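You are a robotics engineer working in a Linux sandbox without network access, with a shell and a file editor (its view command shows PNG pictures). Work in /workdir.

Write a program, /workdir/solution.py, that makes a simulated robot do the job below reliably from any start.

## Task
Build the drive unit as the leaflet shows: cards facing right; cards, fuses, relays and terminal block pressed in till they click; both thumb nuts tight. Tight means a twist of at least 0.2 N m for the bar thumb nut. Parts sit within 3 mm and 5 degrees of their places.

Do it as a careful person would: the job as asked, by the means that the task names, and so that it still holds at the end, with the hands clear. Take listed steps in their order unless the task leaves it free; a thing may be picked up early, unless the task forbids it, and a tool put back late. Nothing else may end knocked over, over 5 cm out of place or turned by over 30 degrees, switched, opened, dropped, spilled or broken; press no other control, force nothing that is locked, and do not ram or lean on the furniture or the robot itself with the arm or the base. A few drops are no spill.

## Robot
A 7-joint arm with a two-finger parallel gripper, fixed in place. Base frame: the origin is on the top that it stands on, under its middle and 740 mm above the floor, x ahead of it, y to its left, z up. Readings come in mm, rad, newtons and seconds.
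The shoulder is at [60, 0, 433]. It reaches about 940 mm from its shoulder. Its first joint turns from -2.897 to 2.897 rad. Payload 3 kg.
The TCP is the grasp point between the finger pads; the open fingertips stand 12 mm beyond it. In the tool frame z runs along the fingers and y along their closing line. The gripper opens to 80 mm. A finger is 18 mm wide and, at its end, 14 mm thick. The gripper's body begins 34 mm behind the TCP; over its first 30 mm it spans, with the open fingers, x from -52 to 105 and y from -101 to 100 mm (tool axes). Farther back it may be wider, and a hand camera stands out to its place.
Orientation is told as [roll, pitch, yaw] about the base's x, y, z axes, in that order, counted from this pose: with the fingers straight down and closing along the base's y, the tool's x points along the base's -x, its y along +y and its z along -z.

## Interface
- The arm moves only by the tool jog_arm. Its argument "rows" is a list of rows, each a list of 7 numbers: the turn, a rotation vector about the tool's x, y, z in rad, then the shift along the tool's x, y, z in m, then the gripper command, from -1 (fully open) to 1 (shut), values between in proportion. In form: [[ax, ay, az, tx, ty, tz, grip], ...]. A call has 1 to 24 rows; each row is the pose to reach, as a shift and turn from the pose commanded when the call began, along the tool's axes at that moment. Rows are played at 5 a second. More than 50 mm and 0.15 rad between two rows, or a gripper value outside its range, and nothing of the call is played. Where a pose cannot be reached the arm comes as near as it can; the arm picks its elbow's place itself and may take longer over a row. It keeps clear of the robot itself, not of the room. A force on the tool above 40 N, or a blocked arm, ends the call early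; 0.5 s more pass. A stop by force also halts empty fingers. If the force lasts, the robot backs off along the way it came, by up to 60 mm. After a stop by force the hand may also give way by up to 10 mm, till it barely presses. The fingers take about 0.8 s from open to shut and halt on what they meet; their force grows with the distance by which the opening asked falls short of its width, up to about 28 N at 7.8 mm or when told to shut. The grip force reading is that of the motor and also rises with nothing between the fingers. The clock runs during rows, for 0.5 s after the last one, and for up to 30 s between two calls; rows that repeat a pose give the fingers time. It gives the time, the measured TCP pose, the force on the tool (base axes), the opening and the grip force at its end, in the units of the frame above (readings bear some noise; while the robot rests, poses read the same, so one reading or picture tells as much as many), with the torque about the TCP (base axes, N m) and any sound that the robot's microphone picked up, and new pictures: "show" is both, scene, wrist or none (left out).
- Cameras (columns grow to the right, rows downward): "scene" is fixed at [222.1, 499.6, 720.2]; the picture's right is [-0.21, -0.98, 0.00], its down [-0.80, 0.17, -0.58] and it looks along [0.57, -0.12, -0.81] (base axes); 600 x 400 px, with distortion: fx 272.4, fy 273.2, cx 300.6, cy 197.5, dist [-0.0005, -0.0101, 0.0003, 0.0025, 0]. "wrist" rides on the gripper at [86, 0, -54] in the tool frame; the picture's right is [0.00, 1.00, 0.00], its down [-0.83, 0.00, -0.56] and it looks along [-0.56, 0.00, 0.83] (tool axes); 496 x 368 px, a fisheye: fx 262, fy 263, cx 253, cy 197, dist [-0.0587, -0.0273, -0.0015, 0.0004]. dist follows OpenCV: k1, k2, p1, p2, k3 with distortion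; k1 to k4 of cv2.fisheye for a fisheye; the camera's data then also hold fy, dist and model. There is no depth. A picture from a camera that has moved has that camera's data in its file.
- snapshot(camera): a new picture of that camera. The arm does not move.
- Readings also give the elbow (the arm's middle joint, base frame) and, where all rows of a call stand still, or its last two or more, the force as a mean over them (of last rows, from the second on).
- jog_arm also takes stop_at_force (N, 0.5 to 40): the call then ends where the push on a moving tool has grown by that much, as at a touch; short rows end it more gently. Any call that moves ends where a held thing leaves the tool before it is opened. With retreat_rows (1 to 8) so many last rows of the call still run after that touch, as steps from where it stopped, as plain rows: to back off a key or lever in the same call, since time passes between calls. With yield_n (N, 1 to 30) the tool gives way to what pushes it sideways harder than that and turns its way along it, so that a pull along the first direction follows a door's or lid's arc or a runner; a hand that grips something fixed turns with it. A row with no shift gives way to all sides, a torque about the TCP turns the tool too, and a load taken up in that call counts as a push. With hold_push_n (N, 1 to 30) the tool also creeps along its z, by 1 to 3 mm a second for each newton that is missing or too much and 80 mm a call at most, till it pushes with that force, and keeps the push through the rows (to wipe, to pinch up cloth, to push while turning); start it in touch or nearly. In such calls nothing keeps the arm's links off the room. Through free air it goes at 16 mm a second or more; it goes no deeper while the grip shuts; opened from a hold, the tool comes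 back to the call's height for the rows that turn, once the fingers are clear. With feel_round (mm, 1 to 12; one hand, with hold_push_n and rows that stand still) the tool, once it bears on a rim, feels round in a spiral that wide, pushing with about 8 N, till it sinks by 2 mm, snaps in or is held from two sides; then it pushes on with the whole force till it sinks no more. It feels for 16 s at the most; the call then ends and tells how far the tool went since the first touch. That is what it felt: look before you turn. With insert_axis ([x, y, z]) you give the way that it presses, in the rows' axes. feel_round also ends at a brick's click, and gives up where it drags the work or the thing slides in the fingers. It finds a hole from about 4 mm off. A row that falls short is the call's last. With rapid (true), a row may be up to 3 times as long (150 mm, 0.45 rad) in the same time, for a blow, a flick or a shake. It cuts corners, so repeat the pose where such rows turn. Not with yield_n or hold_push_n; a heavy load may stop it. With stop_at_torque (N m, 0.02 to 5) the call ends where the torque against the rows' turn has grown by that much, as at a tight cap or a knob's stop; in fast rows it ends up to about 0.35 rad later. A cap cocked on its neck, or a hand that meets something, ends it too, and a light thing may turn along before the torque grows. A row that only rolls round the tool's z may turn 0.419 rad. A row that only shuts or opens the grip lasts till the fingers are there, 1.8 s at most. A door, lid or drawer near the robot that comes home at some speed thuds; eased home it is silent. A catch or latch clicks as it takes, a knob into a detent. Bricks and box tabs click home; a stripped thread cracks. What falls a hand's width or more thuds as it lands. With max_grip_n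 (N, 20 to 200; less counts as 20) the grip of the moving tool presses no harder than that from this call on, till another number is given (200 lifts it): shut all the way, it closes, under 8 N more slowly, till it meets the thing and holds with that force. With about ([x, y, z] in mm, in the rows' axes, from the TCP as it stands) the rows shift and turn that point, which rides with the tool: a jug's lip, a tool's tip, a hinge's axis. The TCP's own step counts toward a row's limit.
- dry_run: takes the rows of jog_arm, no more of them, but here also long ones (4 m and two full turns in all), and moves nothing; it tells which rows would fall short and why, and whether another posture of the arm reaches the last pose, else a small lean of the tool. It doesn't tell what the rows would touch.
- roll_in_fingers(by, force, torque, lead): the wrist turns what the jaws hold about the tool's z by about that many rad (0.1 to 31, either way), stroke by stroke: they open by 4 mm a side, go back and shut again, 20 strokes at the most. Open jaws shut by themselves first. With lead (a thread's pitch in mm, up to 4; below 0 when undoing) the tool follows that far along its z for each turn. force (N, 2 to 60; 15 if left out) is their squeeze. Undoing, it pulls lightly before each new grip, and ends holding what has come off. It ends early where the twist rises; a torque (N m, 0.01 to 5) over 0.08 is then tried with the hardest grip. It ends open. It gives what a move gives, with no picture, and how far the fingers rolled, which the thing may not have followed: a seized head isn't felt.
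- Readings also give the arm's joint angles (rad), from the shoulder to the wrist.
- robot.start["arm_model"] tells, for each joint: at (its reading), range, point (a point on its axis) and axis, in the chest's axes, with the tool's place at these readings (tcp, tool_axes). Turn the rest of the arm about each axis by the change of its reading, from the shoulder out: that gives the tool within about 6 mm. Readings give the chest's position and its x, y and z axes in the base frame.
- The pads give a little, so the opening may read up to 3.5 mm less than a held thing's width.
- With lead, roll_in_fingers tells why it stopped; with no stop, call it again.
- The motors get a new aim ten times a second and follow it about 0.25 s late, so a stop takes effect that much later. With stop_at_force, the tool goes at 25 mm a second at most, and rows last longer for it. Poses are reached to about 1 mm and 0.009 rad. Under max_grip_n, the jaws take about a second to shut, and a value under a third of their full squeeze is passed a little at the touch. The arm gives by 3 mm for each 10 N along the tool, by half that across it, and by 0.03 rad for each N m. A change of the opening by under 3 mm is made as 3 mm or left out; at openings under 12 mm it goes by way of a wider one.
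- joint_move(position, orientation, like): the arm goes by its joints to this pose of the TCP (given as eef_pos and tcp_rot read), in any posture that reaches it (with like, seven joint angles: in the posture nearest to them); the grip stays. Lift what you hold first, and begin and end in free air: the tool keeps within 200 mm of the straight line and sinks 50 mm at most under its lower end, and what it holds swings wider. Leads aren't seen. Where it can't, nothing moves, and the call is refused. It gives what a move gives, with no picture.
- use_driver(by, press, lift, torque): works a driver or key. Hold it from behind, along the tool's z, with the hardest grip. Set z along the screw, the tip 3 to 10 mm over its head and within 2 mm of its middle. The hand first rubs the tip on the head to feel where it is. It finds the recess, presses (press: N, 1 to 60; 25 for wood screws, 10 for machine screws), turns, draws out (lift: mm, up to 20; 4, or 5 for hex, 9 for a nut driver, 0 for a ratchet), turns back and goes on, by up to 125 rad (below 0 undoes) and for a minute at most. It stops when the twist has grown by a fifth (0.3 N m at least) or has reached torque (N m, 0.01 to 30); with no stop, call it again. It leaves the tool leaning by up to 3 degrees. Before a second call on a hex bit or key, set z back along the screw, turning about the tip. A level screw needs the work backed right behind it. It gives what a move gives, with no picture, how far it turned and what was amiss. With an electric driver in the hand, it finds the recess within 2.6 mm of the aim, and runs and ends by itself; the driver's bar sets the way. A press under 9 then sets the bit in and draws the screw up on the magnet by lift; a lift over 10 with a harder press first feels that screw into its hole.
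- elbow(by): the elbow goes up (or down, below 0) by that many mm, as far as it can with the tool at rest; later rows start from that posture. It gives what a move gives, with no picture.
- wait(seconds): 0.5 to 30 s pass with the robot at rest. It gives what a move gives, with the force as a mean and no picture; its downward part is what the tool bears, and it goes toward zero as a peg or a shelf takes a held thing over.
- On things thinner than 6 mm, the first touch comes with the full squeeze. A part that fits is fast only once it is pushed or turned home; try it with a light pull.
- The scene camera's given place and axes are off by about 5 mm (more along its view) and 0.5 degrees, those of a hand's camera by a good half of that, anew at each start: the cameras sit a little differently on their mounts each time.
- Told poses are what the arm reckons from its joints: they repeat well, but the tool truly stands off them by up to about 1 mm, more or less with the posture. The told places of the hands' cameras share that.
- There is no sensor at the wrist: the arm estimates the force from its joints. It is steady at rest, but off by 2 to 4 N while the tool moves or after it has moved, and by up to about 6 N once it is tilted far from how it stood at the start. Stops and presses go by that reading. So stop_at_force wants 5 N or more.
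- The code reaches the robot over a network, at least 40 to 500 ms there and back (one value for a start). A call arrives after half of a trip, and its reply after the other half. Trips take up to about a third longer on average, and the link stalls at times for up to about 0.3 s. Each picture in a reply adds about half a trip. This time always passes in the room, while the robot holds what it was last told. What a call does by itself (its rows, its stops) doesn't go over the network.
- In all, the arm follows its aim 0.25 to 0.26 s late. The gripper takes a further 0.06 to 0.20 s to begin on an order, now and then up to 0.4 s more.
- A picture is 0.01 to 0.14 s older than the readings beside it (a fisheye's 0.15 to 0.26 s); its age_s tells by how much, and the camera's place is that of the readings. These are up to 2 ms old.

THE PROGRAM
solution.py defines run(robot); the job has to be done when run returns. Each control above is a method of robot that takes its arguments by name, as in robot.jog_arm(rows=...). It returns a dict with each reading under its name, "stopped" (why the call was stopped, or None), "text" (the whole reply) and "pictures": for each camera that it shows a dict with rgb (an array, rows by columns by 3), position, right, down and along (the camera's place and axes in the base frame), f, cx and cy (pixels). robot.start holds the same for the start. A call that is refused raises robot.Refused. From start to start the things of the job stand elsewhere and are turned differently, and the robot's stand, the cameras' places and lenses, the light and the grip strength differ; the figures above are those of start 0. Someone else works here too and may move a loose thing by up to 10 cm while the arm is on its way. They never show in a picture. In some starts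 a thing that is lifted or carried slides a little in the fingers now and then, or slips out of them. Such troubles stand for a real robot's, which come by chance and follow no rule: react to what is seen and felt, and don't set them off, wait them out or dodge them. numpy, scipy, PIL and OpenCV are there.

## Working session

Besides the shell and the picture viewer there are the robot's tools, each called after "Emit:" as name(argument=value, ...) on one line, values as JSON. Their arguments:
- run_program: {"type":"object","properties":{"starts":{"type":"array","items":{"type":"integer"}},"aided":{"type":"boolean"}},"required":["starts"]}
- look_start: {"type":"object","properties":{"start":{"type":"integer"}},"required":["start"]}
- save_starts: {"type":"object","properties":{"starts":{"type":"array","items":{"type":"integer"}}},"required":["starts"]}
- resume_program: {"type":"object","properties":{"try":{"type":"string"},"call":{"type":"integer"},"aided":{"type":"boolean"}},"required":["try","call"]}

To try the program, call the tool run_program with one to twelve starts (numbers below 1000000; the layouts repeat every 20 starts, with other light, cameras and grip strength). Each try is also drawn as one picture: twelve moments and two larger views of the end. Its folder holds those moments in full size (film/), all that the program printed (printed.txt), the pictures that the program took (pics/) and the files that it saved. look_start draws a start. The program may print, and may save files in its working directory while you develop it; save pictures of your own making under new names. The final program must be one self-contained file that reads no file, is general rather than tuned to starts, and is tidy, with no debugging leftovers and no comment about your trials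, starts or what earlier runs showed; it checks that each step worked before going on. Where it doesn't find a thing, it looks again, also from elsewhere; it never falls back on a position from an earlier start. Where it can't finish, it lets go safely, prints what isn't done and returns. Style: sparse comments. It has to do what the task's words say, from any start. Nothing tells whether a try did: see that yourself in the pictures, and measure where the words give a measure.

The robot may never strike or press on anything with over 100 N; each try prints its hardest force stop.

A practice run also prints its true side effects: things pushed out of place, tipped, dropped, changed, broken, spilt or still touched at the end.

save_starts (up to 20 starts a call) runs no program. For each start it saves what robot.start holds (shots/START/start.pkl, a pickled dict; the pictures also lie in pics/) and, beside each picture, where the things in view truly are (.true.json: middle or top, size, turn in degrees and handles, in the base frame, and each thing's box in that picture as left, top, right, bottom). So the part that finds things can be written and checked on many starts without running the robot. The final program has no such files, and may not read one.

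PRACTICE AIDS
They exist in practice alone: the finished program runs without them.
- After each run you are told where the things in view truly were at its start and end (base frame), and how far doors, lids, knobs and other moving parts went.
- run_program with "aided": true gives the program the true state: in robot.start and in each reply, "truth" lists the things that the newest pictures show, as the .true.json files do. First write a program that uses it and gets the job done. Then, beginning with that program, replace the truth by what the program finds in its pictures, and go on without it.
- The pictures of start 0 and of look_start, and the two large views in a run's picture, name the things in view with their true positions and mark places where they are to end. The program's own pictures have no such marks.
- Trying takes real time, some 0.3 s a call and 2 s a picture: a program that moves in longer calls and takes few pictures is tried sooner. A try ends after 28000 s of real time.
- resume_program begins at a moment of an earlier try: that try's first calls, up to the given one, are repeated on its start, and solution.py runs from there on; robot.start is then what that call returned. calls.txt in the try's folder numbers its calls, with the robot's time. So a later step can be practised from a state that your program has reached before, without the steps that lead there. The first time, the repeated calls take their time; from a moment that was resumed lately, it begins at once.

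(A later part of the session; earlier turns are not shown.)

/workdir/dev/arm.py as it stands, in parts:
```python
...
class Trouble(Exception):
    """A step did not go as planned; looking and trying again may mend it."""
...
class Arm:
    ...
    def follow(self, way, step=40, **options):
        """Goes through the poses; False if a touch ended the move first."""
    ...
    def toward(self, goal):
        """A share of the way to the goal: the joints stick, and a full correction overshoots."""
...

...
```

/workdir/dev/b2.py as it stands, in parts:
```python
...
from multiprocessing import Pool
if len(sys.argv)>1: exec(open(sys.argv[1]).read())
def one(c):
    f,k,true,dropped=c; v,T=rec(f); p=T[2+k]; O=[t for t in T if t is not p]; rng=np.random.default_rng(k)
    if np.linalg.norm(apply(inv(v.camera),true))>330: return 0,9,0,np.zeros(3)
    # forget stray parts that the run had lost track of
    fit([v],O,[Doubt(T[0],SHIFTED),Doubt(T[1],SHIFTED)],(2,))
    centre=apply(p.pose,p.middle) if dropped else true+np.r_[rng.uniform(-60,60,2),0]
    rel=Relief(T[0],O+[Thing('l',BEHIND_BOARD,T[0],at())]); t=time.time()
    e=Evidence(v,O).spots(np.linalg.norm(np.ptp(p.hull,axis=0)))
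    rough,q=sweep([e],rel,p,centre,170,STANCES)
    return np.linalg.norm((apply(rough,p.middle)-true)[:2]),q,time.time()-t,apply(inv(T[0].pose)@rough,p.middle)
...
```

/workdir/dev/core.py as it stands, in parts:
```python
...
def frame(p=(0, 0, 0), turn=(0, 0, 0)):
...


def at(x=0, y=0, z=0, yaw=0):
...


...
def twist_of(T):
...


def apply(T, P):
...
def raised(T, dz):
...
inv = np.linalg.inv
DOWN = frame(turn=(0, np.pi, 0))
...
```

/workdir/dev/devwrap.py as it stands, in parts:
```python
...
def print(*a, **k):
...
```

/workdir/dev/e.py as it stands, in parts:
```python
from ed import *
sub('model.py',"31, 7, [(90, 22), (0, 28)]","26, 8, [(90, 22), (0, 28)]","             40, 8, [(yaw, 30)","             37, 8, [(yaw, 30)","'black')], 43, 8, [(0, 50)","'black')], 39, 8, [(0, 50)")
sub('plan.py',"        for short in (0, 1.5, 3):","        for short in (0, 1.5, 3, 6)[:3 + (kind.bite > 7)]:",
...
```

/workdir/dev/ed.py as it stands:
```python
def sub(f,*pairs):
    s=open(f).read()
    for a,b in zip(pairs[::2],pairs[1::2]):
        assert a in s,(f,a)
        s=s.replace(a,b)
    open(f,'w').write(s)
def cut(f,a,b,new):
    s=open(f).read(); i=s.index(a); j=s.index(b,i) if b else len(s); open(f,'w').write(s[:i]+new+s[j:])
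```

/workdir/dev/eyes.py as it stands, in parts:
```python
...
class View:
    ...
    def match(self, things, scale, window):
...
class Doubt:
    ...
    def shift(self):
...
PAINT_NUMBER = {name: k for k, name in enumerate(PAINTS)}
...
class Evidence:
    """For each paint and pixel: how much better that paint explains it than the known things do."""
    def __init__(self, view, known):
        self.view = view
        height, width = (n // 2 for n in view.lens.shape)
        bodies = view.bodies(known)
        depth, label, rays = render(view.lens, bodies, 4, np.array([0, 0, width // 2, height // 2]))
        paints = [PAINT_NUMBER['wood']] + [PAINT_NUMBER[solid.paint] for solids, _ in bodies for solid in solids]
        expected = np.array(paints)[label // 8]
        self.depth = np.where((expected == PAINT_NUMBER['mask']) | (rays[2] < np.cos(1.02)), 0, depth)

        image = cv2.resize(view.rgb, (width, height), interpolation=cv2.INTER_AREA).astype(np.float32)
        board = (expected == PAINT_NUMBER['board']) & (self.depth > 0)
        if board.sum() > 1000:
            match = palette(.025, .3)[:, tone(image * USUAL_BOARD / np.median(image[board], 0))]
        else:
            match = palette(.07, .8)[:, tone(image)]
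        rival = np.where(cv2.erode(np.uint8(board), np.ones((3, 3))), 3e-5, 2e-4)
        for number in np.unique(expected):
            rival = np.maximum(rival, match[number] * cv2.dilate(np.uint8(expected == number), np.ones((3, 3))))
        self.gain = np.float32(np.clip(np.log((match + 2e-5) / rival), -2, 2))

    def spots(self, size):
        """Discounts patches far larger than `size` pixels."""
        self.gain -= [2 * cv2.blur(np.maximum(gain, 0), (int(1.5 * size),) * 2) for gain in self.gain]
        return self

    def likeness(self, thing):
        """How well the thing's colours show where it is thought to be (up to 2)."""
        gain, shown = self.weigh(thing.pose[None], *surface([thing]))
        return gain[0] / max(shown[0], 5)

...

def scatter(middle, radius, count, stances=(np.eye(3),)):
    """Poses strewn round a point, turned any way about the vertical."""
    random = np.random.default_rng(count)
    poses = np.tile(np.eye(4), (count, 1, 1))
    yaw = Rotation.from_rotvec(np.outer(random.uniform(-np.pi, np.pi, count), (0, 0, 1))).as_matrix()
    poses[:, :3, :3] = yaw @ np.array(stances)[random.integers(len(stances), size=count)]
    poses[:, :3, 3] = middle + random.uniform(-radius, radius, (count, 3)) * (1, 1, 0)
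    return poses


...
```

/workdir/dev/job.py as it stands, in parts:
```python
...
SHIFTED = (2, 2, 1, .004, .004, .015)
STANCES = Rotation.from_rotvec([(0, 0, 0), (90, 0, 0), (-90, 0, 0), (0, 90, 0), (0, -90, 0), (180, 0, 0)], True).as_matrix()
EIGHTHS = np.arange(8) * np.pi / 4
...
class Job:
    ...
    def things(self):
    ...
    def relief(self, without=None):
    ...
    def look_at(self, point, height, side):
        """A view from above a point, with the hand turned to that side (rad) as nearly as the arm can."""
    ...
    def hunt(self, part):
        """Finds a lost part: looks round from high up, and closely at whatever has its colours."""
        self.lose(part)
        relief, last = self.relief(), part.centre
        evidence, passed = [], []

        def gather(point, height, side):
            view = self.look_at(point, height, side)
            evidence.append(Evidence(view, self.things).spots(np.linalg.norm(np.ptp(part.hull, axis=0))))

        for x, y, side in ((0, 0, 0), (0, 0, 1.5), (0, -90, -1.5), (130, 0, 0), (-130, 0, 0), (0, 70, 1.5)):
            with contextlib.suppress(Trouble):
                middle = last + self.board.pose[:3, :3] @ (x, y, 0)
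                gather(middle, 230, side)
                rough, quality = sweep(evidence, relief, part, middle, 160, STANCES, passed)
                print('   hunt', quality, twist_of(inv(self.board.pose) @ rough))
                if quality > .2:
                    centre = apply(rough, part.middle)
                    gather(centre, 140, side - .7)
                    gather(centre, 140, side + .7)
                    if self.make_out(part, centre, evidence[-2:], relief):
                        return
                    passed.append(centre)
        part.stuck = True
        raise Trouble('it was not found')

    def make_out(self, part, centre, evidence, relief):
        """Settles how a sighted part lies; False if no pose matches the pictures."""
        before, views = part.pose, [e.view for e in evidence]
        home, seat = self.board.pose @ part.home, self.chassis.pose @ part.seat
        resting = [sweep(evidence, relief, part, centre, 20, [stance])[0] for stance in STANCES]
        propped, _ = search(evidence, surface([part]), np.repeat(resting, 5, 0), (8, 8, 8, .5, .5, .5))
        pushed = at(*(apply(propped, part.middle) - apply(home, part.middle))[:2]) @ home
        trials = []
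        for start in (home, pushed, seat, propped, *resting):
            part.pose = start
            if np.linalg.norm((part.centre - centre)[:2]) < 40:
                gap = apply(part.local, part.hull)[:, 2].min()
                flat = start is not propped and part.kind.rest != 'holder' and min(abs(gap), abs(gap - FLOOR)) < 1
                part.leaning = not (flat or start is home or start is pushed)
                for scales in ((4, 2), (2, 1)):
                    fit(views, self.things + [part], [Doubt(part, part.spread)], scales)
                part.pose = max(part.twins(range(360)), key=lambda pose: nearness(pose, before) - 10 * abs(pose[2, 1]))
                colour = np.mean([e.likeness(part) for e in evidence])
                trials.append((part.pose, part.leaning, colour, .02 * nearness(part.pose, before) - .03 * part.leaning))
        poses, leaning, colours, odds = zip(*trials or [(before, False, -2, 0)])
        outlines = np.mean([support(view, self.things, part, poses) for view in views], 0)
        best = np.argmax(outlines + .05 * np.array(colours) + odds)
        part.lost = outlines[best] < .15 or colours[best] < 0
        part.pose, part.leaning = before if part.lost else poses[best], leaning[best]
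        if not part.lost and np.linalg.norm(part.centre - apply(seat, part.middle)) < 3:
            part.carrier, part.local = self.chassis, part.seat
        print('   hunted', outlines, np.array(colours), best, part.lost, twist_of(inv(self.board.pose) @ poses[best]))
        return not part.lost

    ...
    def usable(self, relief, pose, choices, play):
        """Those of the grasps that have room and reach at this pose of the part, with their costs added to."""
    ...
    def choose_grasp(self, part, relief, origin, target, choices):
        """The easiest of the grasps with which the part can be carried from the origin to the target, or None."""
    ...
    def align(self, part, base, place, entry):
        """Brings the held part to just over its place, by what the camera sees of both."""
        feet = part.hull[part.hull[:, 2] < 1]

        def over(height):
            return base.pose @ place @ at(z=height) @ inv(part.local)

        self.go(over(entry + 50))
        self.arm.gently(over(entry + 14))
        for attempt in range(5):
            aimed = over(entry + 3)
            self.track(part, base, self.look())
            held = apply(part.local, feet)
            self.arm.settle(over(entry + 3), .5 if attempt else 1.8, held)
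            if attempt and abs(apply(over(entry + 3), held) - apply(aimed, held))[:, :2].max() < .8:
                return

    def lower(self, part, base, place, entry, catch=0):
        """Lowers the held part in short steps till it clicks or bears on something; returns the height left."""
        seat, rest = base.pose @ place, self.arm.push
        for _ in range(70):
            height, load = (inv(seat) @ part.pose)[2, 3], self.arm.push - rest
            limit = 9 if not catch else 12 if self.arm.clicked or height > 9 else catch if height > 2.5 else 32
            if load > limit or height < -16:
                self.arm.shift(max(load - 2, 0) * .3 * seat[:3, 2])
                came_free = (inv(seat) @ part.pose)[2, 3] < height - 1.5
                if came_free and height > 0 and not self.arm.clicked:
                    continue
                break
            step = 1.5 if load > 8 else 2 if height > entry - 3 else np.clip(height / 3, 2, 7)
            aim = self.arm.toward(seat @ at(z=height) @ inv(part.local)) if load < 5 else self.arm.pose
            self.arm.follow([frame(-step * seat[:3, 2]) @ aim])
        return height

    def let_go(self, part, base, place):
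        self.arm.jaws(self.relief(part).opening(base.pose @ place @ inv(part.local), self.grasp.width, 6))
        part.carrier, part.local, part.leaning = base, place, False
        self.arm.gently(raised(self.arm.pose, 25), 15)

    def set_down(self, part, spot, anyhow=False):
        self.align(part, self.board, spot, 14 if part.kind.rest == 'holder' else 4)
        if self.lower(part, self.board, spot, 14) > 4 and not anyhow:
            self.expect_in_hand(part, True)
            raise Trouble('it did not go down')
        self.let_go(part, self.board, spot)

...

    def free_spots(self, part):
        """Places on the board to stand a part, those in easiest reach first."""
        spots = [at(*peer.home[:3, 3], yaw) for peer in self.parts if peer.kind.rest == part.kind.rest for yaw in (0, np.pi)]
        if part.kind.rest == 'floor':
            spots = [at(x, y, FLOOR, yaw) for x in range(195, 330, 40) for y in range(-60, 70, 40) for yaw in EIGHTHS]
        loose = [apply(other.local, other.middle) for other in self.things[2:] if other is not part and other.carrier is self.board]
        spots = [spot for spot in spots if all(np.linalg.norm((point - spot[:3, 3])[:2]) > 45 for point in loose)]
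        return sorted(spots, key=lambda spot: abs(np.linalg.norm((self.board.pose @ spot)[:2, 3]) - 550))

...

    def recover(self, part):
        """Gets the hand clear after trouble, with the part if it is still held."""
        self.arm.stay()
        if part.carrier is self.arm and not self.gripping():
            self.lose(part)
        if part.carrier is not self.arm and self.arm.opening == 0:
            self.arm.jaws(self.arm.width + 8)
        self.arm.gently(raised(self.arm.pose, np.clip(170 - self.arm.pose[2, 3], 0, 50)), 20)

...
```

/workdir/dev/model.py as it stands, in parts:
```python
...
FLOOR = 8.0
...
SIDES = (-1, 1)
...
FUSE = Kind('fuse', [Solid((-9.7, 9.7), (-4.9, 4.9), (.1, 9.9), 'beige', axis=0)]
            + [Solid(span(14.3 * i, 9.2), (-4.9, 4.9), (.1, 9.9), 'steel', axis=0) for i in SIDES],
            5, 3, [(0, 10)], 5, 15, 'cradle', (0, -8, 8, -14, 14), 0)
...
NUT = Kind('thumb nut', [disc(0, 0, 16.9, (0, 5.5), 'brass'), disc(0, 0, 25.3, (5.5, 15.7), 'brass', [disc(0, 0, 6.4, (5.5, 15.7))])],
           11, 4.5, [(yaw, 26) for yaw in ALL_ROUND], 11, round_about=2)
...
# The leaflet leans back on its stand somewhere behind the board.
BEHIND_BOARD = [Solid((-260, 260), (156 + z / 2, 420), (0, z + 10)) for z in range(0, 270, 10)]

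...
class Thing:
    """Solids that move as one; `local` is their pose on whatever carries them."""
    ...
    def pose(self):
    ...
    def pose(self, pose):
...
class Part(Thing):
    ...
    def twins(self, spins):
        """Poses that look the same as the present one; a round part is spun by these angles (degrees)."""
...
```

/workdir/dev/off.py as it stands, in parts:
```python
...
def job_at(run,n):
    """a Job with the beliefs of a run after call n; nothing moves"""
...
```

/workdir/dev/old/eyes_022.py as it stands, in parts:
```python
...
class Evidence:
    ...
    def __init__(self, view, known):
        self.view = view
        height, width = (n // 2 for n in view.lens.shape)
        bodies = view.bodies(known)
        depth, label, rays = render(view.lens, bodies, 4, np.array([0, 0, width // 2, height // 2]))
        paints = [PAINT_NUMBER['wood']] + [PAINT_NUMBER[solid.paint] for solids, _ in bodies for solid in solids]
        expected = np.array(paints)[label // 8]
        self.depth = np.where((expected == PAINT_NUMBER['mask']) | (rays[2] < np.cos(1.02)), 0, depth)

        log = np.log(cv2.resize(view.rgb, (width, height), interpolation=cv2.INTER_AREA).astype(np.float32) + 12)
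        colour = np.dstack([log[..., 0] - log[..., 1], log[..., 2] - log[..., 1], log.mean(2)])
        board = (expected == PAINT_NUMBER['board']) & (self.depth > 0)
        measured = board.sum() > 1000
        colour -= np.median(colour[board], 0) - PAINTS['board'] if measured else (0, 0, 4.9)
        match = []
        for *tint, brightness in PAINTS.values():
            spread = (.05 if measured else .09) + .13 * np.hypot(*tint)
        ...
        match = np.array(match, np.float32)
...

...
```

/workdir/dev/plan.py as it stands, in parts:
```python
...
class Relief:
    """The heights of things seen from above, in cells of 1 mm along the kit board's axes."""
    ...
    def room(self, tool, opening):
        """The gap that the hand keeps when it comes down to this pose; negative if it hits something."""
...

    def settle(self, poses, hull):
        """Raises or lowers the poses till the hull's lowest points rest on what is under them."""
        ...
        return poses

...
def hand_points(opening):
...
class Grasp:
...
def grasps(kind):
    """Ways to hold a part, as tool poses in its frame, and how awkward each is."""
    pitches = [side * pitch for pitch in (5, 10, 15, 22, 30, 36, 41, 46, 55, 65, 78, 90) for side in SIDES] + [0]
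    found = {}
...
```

```bash
cd /workdir/dev && export OMP_NUM_THREADS=1 OPENBLAS_NUM_THREADS=1 && python3 - <<'E'
from ed import *
sub('model.py',"(0, z + 10)) for z in range(0, 270, 10)]","(0, z + 10), 'mask') for z in range(0, 270, 10)]")
sub('eyes.py',"        for number in np.unique(expected):","        rival = np.maximum(rival, match[PAINT_NUMBER['steel']] * (expected == PAINT_NUMBER['wood']) * measured)\n        for number in np.unique(expected):",
"        if board.sum() > 1000:\n","        measured = board.sum() > 1000\n        if measured:\n")
sub('b2.py',"e=Evidence(v,O).spots(np.linalg.norm(np.ptp(p.hull,axis=0)))","e=Evidence(v,O+[Thing('l',BEHIND_BOARD,T[0],at())])\n    if SPOTS: e.spots(np.linalg.norm(np.ptp(p.hull,axis=0)))","if len(sys.argv)>1: exec(open(sys.argv[1]).read())","SPOTS=int(sys.argv[1])","O+[Thing('l',BEHIND_BOARD,T[0],at())]); t=","O); t=")
E
python3 b2.py 1 | cut -c1-330;python3 b2.py 0 | cut -c1-330
cat > q31.py <<'E'
from off import *
import sys
j=job_at(sys.argv[1],int(sys.argv[2])); p=j.parts[int(sys.argv[3])]; rel=j.relief(p); seat=j.chassis.pose@p.seat; every=grasps(p.kind)
eu=lambda g:tuple(Rotation.from_matrix((g.pose @ inv(DOWN))[:3, :3]).as_euler('ZXY', degrees=True).round().astype(int).tolist())
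def eu(g):
    R=(g.pose@inv(DOWN))[:3,:3]; return (round(np.degrees(np.arctan2(-R[0,1],R[1,1]))),round(np.degrees(np.arctan2(-R[2,0],R[2,2]))))
print(p.name,twist_of(p.local),len(every))
down=[g for g in every if (p.pose@g.pose)[2,2]<-.5]; room=[g for g in down if rel.room(p.pose@g.pose,g.width+4)>0]
first=j.usable(rel,p.pose,every,10); print('down',len(down),'room',sorted(set(map(eu,room))),'\nreach',sorted(set(map(eu,first))))
sp=j.free_spots(p); print(len(sp),'spots',[len(j.usable(rel,j.board.pose@s,first,6)) for s in sp[:24]])
E
python3 q31.py 023_start45 34 0;python3 q31.py 023_start45 72 2;python3 q31.py 023_start45 270 10
```

```text
fuse 13 / 13 q [1.44 1.71 1.76] bad []
relay 17 / 17 q [0.55 1.12 1.36] bad []
terminal block 8 / 8 q [0.62 0.96 1.12] bad []
capacitor 8 / 8 q [1.55 1.69 1.75] bad []
fan 9 / 9 q [1.62 1.77 9.  ] bad []
processor card 2 / 2 q [0.66 0.8  0.94] bad []
axis card 14 / 25 q [0.34 0.61 1.27] bad [(46, 0, 1.35, -205, -62), (47, 0, 1.36, -205, -61), (48, 0, 1.33, -203, -62), (58, 0, 0.86, -178, 58), (59, 0, 1.31, -270, 42), (60, 0, 1.3, -270, 42), (61, 0, 1.33, -270, 42), (62, 0, 1.29, -270, 42), (82, 0, 0.87, -436, 95), (83, 0, 0.98, -438, 97), (84, 0, 0.62, -122, -39)]
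clamp bar 6 / 8 q [0.62 0.83 0.88] bad [(52, 0, 1.73, -78, -128), (72, 0, 1.96, -91, -125)]
thumb nut 13 / 18 q [0.57 0.98 9.  ] bad [(12, 1, 0.71, 270, -53), (23, 1, 1.52, 262, -49), (24, 1, 1.31, 263, -56), (35, 1, 1.19, 314, -45), (100, 0, 1.71, 269, 25)]
0.8017591679537738
fuse 13 / 13 q [1.56 1.8  1.87] bad []
relay 17 / 17 q [0.65 1.1  1.45] bad []
terminal block 8 / 8 q [0.71 1.03 1.22] bad []
capacitor 8 / 8 q [1.67 1.8  1.86] bad []
fan 9 / 9 q [1.48 1.8  9.  ] bad []
processor card 2 / 2 q [0.69 0.78 0.87] bad []
axis card 13 / 25 q [0.64 1.   1.38] bad [(46, 0, 1.44, -205, -62), (47, 0, 1.44, -203, -61), (48, 0, 1.42, -203, -62), (58, 0, 1.13, -178, 58), (59, 0, 1.55, -270, 42), (60, 0, 1.55, -270, 42), (61, 0, 1.57, -270, 42), (62, 0, 1.56, -270, 42), (82, 0, 1.34, -440, 106), (83, 0, 1.14, -115, -36), (84, 0, 1.17, -117, -36), (98, 0,
clamp bar 6 / 8 q [0.71 0.84 0.91] bad [(52, 0, 1.85, -83, -129), (72, 0, 2.0, -91, -126)]
thumb nut 13 / 18 q [0.6  1.04 9.  ] bad [(12, 1, 0.75, 270, -53), (23, 1, 1.69, 261, -49), (24, 1, 1.4, 263, -56), (35, 1, 0.74, 311, -44), (100, 0, 1.96, 268, 25)]
0.761867501117565
fuse [155.26 -83.94   8.22  -0.    -0.     0.14] 62
down 62 room [] 
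reach []
2 spots [0, 0]
relay [179.75 -22.12  22.46   1.34   0.99   0.98] 340
down 41 room [(90, 65)] 
reach []
8 spots [0, 0, 0, 0, 0, 0, 0, 0]
axis card [-197.93   59.56   18.87    0.12    1.48   -0.16] 134
down 40 room [] 
reach []
2 spots [0, 0]
```

```bash
cd /workdir/dev && export OMP_NUM_THREADS=1 OPENBLAS_NUM_THREADS=1 && python3 - <<'E'
from ed import *
cut('eyes.py',"    def spots(","    def likeness","")
sub('eyes.py',"stances=(np.eye(3),)","stances=(np.eye(4),)","np.array(stances)[random.integers(len(stances), size=count)]","np.array(stances)[random.integers(len(stances), size=count), :3, :3]")
cut('job.py',"STANCES = ","EIGHTHS","STANCES = [frame(turn=np.radians(turn)) for turn in ((0, 0, 0), (90, 0, 0), (-90, 0, 0), (0, 90, 0), (0, -90, 0), (180, 0, 0))]\n")
sub('job.py',"""        relief, last = self.relief(), part.centre
        evidence, passed = [], []

        def gather(point, height, side):
            view = self.look_at(point, height, side)
            evidence.append(Evidence(view, self.things).spots(np.linalg.norm(np.ptp(part.hull, axis=0))))
""","""        relief, last = Relief(self.board, self.things), part.centre
        evidence, passed = [], []

        def gather(point, height, side):
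            evidence.append(Evidence(self.look_at(point, height, side), self.things + [self.leaflet]))
""","part.lost = outlines[best] < .15 or colours[best] < 0","part.lost = outlines[best] < .1 or outlines[best] + .3 * colours[best] < .35",
"        feet = part.hull[part.hull[:, 2] < 1]\n","        heights = apply(place, part.hull)[:, 2]\n        feet = part.hull[heights < heights.min() + 1]\n",
"return base.pose @ place @ at(z=height) @ inv(part.local)","return base.pose @ raised(place, height) @ inv(part.local)",
"base, place, False\n","base, place, place[2, 2] < .9\n")
cut('job.py',"    def lower(","    def let_go",'''    def lower(self, part, base, place, entry, catch=0):
        """Lowers the held part in short steps till it clicks or bears on something; returns the height left."""
        def left():
            return (inv(base.pose) @ part.pose - place)[2, 3]

        up, rest = base.pose[:3, 2], self.arm.push
        for _ in range(70):
            height, load = left(), self.arm.push - rest
            limit = 9 if not catch else 12 if self.arm.clicked or height > 9 else catch if height > 2.5 else 32
            if load > limit or height < -16:
                self.arm.shift(max(load - 2, 0) * .3 * up)
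                came_free = left() < height - 1.5
                if came_free and height > 0 and not self.arm.clicked:
                    continue
                break
            step = 1.5 if load > 8 else 2 if height > entry - 3 else np.clip(height / 3, 2, 7)
            aim = self.arm.toward(base.pose @ raised(place, height) @ inv(part.local)) if load < 5 else self.arm.pose
            self.arm.follow([frame(-step * up) @ aim])
        return height

''')
sub('job.py',"14 if part.kind.rest == 'holder' else 4)","14 if part.kind.rest == 'holder' and spot[2, 2] > .9 else 4)")
cut('job.py',"    def free_spots(","    def recover(",'''    def beds(self, part, stances):
        """Poses of the part on bare stretches of the board, those near it and in easy reach first."""
        points = self.relief(part).clearings(np.linalg.norm(np.ptp(part.hull, axis=0)) / 2 + 15)
        world = apply(self.board.pose, points)
        effort = abs(np.linalg.norm(world, axis=1) - 550) + .7 * np.linalg.norm(world - part.centre, axis=1)
        spots = [at(*point, yaw) @ stance @ frame(-part.middle)
                 for point in points[np.argsort(effort)[:5]] for stance in stances for yaw in EIGHTHS]
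        return [raised(spot, FLOOR - apply(spot, part.hull)[:, 2].min()) for spot in spots]

    def stands(self, part):
        """Poses on the board in which the part can be left upright."""
        if part.kind.rest == 'floor':
            return self.beds(part, STANCES[:1])
        loose = [other.centre for other in self.things[2:] if other is not part and other.carrier is self.board]
        return [at(*peer.home[:3, 3], yaw) for yaw in (0, np.pi) for peer in self.parts if peer.kind.rest == part.kind.rest
                and all(np.linalg.norm((centre - apply(self.board.pose, peer.home[:3, 3]))[:2]) > 45 for centre in loose)]

    def fetch(self, part):
        """Gets the part into the hand in a grasp that suits its seat, or else moves it a step nearer to that."""
        relief, seat, every = self.relief(part), self.chassis.pose @ part.seat, grasps(part.kind)
        straight = {grasp: cost for grasp, cost in every.items() if grasp.pose[2, 2] < -.999}
        wanted = self.usable(relief, seat, straight if part.kind is NUT else every, 6)
        for origin in part.twins(FUSE.rolls) if part.kind is FUSE else [part.pose]:
            grasp = self.choose_grasp(part, relief, origin, seat, self.usable(relief, origin, wanted, 10))
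            if grasp:
                part.pose, self.detour = origin, False
                return self.pick(part, grasp)
        first = self.usable(relief, part.pose, every, 10)
        for spots in (self.stands(part), self.beds(part, STANCES[:5])) if first else ():
            onward = {}
            for spot in spots:
                place = self.board.pose @ spot
                if self.usable(relief, place, wanted, 10):
                    choices = self.usable(relief, place, every, 6)
                    shared = {grasp: cost + choices[grasp] for grasp, cost in first.items() if grasp in choices}
                    grasp = self.choose_grasp(part, relief, part.pose, place, shared)
                    if grasp:
                        self.detour = True
                        self.pick(part, grasp)
                        return self.set_down(part, spot)
                    onward.update(choices)
            wanted = {**wanted, **onward}
        part.stuck = True
        raise Trouble('there is no way to take it')

    def put_back(self, part, anyhow=False):
        relief, held = self.relief(part), {Grasp(inv(part.local), self.grasp.width): 0}
        for spot in self.stands(part) + self.beds(part, STANCES):
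            if self.usable(relief, self.board.pose @ spot, held, 6):
                return self.set_down(part, spot, anyhow)
        raise Trouble('there is no place to put it down')

''')
sub('plan.py',"    def settle(self, poses, hull):",'''    def clearings(self, radius):
        """Points on the board, in its frame, with that much bare floor round them."""
        free = cv2.distanceTransform(np.uint8(abs(self.heights - FLOOR) < 3), cv2.DIST_L2, 3)
        points = np.mgrid[-325:340:20, -140:130:20, 0:1].reshape(3, -1).T
        points = points[free[points[:, 1] + 380, points[:, 0] + 560] > radius]
        return points

    def settle(self, poses, hull):''')
cut('plan.py',"    pitches = [",None,'''    pitches = [side * pitch for pitch in (5, 10, 15, 22, 30, 36, 41, 46, 55, 65, 78, 90, 105, 134) for side in SIDES] + [0]
    shorts = (0, 1.5, 3, 6)[:3 + (kind.bite > 7)]
    asides = (0,) if kind.round_about == 2 else (0, 7, -7)
    found = {}
    for (rank, (yaw, width)), back, pitch, roll in itertools.product(enumerate(kind.jaws), (0, 180), pitches, kind.rolls):
        turn = Rotation.from_euler('ZXY', (yaw + back, roll, pitch), degrees=True).as_rotvec()
        for short, aside in itertools.product(shorts, asides):
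            pose = frame((0, 0, kind.grip), turn) @ DOWN @ at(x=aside, z=kind.bite - short - 12)
            points = apply(pose, hand_points(width + 6))
            points = points[abs(points).max(1) < 110]
            if not any(((points > solid.lo - 2) & (points < solid.hi + 2)).all(1).any()
                       for solid in kind.solids if solid.axis is None):
                cost = (abs(pitch) + abs(roll)) / 12 + short + 1.5 * abs(aside) + rank * (len(kind.jaws) == 2)
                found[Grasp(pose, width)] = cost
    return found
''')
sub('plan.py',"        points = points[free[points[:, 1] + 380, points[:, 0] + 560] > radius]\n        return points\n","        return points[free[points[:, 1] + 380, points[:, 0] + 560] > radius]\n")
sub('q31.py',"j.free_spots(p)","j.stands(p)")
E
cat >> q31.py <<'E'
def pick(p,g): print('pick',eu(g),g.pose[:3,3].round(1),'detour',j.detour)
def down(p,spot): p.local=spot; print('down',twist_of(spot))
j.pick,j.set_down=pick,down; t=time.time()
with contextlib.suppress(Trouble):
    for _ in range(4):
        j.fetch(p)
        if not j.detour: break
print(time.time()-t)
E
python3 q31.py 023_start45 34 0 | cut -c1-250;python3 q31.py 023_start45 72 2| cut -c1-250;python3 q31.py 023_start45 270 10| cut -c1-250; python3 q27.py
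```

```text
fuse [155.26 -83.94   8.22  -0.    -0.     0.14] 2610
down 1710 room [(-180, -5), (-180, 5), (-180, 15), (0, -22), (0, -15), (0, -10), (0, -5), (0, 0), (0, 5), (0, 10), (180, -10), (180, 0), (180, 5), (180, 10), (180, 15), (180, 22), (180, 30)] 
reach [(-180, -5), (-180, 5), (0, -22), (0, -15), (0, -10), (0, -5), (0, 0), (0, 5), (0, 10), (180, -10), (180, 0)]
2 spots [11, 7]
pick (0, -10) [ 5.1  0.  16.6] detour True
down [ 200. -107.   16.    0.    0.    0.]
pick (0, 5) [ 0.9 -2.5 15.1] detour False
4.097783327102661
relay [179.75 -22.12  22.46   1.34   0.99   0.98] 1392
down 216 room [(-90, -105), (-90, -90), (-90, -78), (-90, -65), (90, 65), (90, 78), (90, 90), (90, 105)] 
reach [(-90, -105), (-90, -90), (-90, -78), (-90, -65), (90, 65), (90, 78), (90, 90), (90, 105)]
8 spots [0, 0, 0, 0, 0, 0, 0, 0]
pick (90, 78) [ 0.   3.9 26.8] detour True
down [195.   -22.    21.9    1.57   0.     0.  ]
pick (90, 55) [ 0.   8.2 31.7] detour True
down [195. -40.   8.   0.   0.   0.]
pick (90, 0) [-0. -0. 30.] detour False
33.77861046791077
axis card [-197.93   59.56   18.87    0.12    1.48   -0.16] 382
down 110 room [] 
reach []
2 spots [0, 0]
0.5484492778778076
022_start27 0:0,8,5/14/10/6 1:0,8,-10/14/10/6 2:90,0,0/30/10/6 3:90,0,0/36/10/6 4:0,0,0/24/10/6 5:30,0,0/41/10/6 6:180,0,0/43/10/6 7:0,0,36/74/10/6 8:0,0,36/74/10/6 9:0,0,30/74/10/6 10:0,0,22/75/10/6 11:0,0,10/75/10/6 12:0,0,10/75/10/6 13:0,2,0/13/10/6 14v:0,0,-10/18/10 [195.   0.   0.] 14:120,0,0/18/10/6 15v:0,0,-10/18/10 [175.  100.    1.6] 15:0,0,0/18/10/6 27
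022_start22 0:0,14,5/14/10/6 1:0,14,-5/14/10/6 2:90,0,0/30/10/6 3:90,0,0/36/10/6 4:0,0,0/24/10/6 5:60,0,0/41/10/6 6:180,0,0/43/10/6 7:0,0,36/74/10/6 8:0,0,36/74/10/6 9:0,0,30/74/10/6 10:0,0,22/75/10/6 11:0,0,10/75/10/6 12:0,0,22/75/10/6 13:0,2,0/13/10/6 14v:30,0,-15/18/10 [  -5. -120.    0.] 14:90,0,0/18/10/6 15v:-30,0,-10/18/10 [195.  40.   0.] 15:180,0,0/18/10/6 16
022_start25 0:0,14,5/15/10/6 1:0,8,-10/14/10/6 2:90,0,0/30/10/6 3:90,0,0/36/10/6 4:0,0,0/24/10/6 5:60,0,0/41/10/6 6:180,0,0/43/10/6 7:0,0,30/74/10/6 8:0,0,30/74/10/6 9:0,0,5/75/10/6 10:0,0,15/75/10/6 11:0,0,10/75/10/6 12:0,0,10/75/10/6 13:0,0,0/14/10/6 14v:0,0,-15/18/10 [195.   0.   0.] 14:120,0,0/18/10/6 15v:-120,0,5/18/10 [195.  60.   0.] 15:0,0,0/18/10/6 16
022_start32 0:0,8,5/14/10/6 1:0,8,-15/14/10/6 2:90,0,0/30/10/6 3:90,0,0/36/10/6 4:0,0,0/24/10/6 5:30,0,0/41/10/6 6:180,0,0/43/10/6 7:0,0,30/74/10/6 8:0,0,30/74/10/6 9:0,0,30/74/10/6 10:0,0,15/75/10/6 11:0,0,10/75/10/6 12:0,0,5/75/10/6 13:0,2,0/13/10/6 14v:-30,0,-15/18/10 [195.   20.    0.8] 14:90,0,0/18/10/6 15v:0,0,-15/18/10 [175.  100.    1.6] 15:0,0,0/18/10/6 18
```

```bash
cd /workdir/dev; wc -l core.py model.py eyes.py arm.py plan.py job.py; cat plan.py
```

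```text
  315 core.py
  164 model.py
  228 eyes.py
  165 arm.py
  119 plan.py
  517 job.py
 1508 total


# ---------------------------------------------------------------- room for the hand

TIGHT = 4


class Relief:
    """The heights of things seen from above, in cells of 1 mm along the kit board's axes."""
    GAPS = (1, 2, 4, 7, 12)

    def __init__(self, board, things):
        self.to_cells = at(560, 380) @ inv(board.pose)
        self.heights = np.zeros((800, 1120), np.float32)
        shapes = [apply(self.to_cells @ thing.pose, solid.hull) for thing in things for solid in thing.solids]
        for points in sorted(shapes, key=lambda points: points[:, 2].max()):
            outline = cv2.convexHull(np.rint(points[:, :2] * 8).astype(np.int32))
            cv2.fillConvexPoly(self.heights, outline, float(points[:, 2].max()), shift=3)

    def widened(self):
        return [cv2.dilate(self.heights, np.ones((2 * gap - 1,) * 2)) for gap in self.GAPS]

    def cells(self, points):
        x, y, z = np.moveaxis(apply(self.to_cells, points), -1, 0)
        return (np.clip(y + .5, 0, 799).astype(int), np.clip(x + .5, 0, 1119).astype(int)), z

    def room(self, tool, opening):
        """The gap that the hand keeps when it comes down to this pose; negative if it hits something."""
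        points = hand_points(round(opening))
        cells, z = self.cells(apply(tool, points))
        tips = points[:, 2] > -6
        if (z[tips] < self.widened[0][cells][tips] + 1.5).any():
            return -1
        clear = [gap for gap, heights in zip(self.GAPS, self.widened) if (tips | (z > heights[cells] + gap)).all()]
        return max(clear, default=-1)

    def opening(self, tool, width, play):
        """The width with as much of that play as there is room for."""
        return width + next((play for play in range(play, TIGHT, -1) if self.room(tool, width + play) > 0), TIGHT)

    def clearings(self, radius):
        """Points on the board, in its frame, with that much bare floor round them."""
        free = cv2.distanceTransform(np.uint8(abs(self.heights - FLOOR) < 3), cv2.DIST_L2, 3)
        points = np.mgrid[-325:340:20, -140:130:20, 0:1].reshape(3, -1).T
        return points[free[points[:, 1] + 380, points[:, 0] + 560] > radius]

    def settle(self, poses, hull):
        """Raises or lowers the poses till the hull's lowest points rest on what is under them."""
        cells, z = self.cells(hull @ poses[:, :3, :3].transpose(0, 2, 1) + poses[:, None, :3, 3])
        feet = z < z.min(1, keepdims=True) + 5
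        ground = np.sort(np.where(feet, self.heights[cells], np.inf), 1)[np.arange(len(z)), feet.sum(1) // 2]
        poses[:, 2, 3] += ground - z.min(1)
        return poses

    def route(self, start, goal, points):
        """Tool poses that take the points up, over whatever stands or may have been put between, and down."""
        way = between(start, goal, 24, .12)
        heights = []
        for pose in way:
            cells, z = self.cells(apply(pose, points))
            heights.append(pose[2, 3] + max((np.maximum(self.widened[-1][cells], 58) + 12 - z).max(), 0))
        count = np.arange(len(way))
        heights = (heights - 18 * abs(count - count[:, None])).max(1)
        heights = np.minimum(np.maximum.accumulate(heights), np.maximum.accumulate(heights[::-1])[::-1])
        return [raised(pose, height - pose[2, 3]) for pose, height in zip(way, heights)] + [goal]


def shell(x, y, z):
    """Points all over a box that may taper: x and y hold its bounds at the two ends in z."""
    sizes = [np.ptp(x), np.ptp(y), np.ptp(z)]
    unit = np.stack(np.meshgrid(*(np.linspace(0, 1, int(size / 4) + 2) for size in sizes)), -1).reshape(-1, 3)
    a, b, c = unit[((unit == 0) | (unit == 1)).any(1)].T

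    def blend(ends, share):
        return ends[0] + (ends[1] - ends[0]) * share

    return np.c_[blend([blend(end, a) for end in x], c), blend([blend(end, b) for end in y], c), blend(z, c)]


@functools.lru_cache(None)
def hand_points(opening):
    half = opening / 2
    finger = np.vstack([shell([(-9, 9), (-10.5, 10.5)], [(half, half + 14), (half, half + 27)], (12, -20)),
                        shell([(-10.5, 10.5)] * 2, [(half, half + 27)] * 2, (-20, -34))])
    return np.vstack([finger, finger * (1, -1, 1),
                      shell([(-16, 16), (-19, 19)], [(-96, 96), (-101, 101)], (-34, -39)),
                      shell([(-19, 19), (-24, 24)], [(-101, 101)] * 2, (-39, -62)),
                      shell([(-24, 24), (-32, 32)], [(-101, 101)] * 2, (-62, -100)),
                      shell([(-52, -24)] * 2, [(-17, 17)] * 2, (-44, -80)),
                      shell([(72, 105)] * 2, [(-24, 24)] * 2, (-47, -80)),
                      shell([(24, 72)] * 2, [(-14, 14)] * 2, (-66, -80)),
                      shell([(-45, 45)] * 2, [(-45, 45)] * 2, (-100, -200))])


@dataclass(eq=False)
class Grasp:
    pose: np.ndarray
    width: float


@functools.lru_cache(None)
def grasps(kind):
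    """Ways to hold a part, as tool poses in its frame, and how awkward each is."""
    pitches = [side * pitch for pitch in (5, 10, 15, 22, 30, 36, 41, 46, 55, 65, 78, 90, 105, 134) for side in SIDES] + [0]
    shorts = (0, 1.5, 3, 6)[:3 + (kind.bite > 7)]
    asides = (0,) if kind.round_about == 2 else (0, 7, -7)
    found = {}
    for (rank, (yaw, width)), back, pitch, roll in itertools.product(enumerate(kind.jaws), (0, 180), pitches, kind.rolls):
        turn = Rotation.from_euler('ZXY', (yaw + back, roll, pitch), degrees=True).as_rotvec()
        for short, aside in itertools.product(shorts, asides):
            pose = frame((0, 0, kind.grip), turn) @ DOWN @ at(x=aside, z=kind.bite - short - 12)
            points = apply(pose, hand_points(width + 6))
            points = points[abs(points).max(1) < 110]
            if not any(((points > solid.lo - 2) & (points < solid.hi + 2)).all(1).any()
                       for solid in kind.solids if solid.axis is None):
                cost = (abs(pitch) + abs(roll)) / 12 + short + 1.5 * abs(aside) + rank * (len(kind.jaws) == 2)
                found[Grasp(pose, width)] = cost
    return found
```

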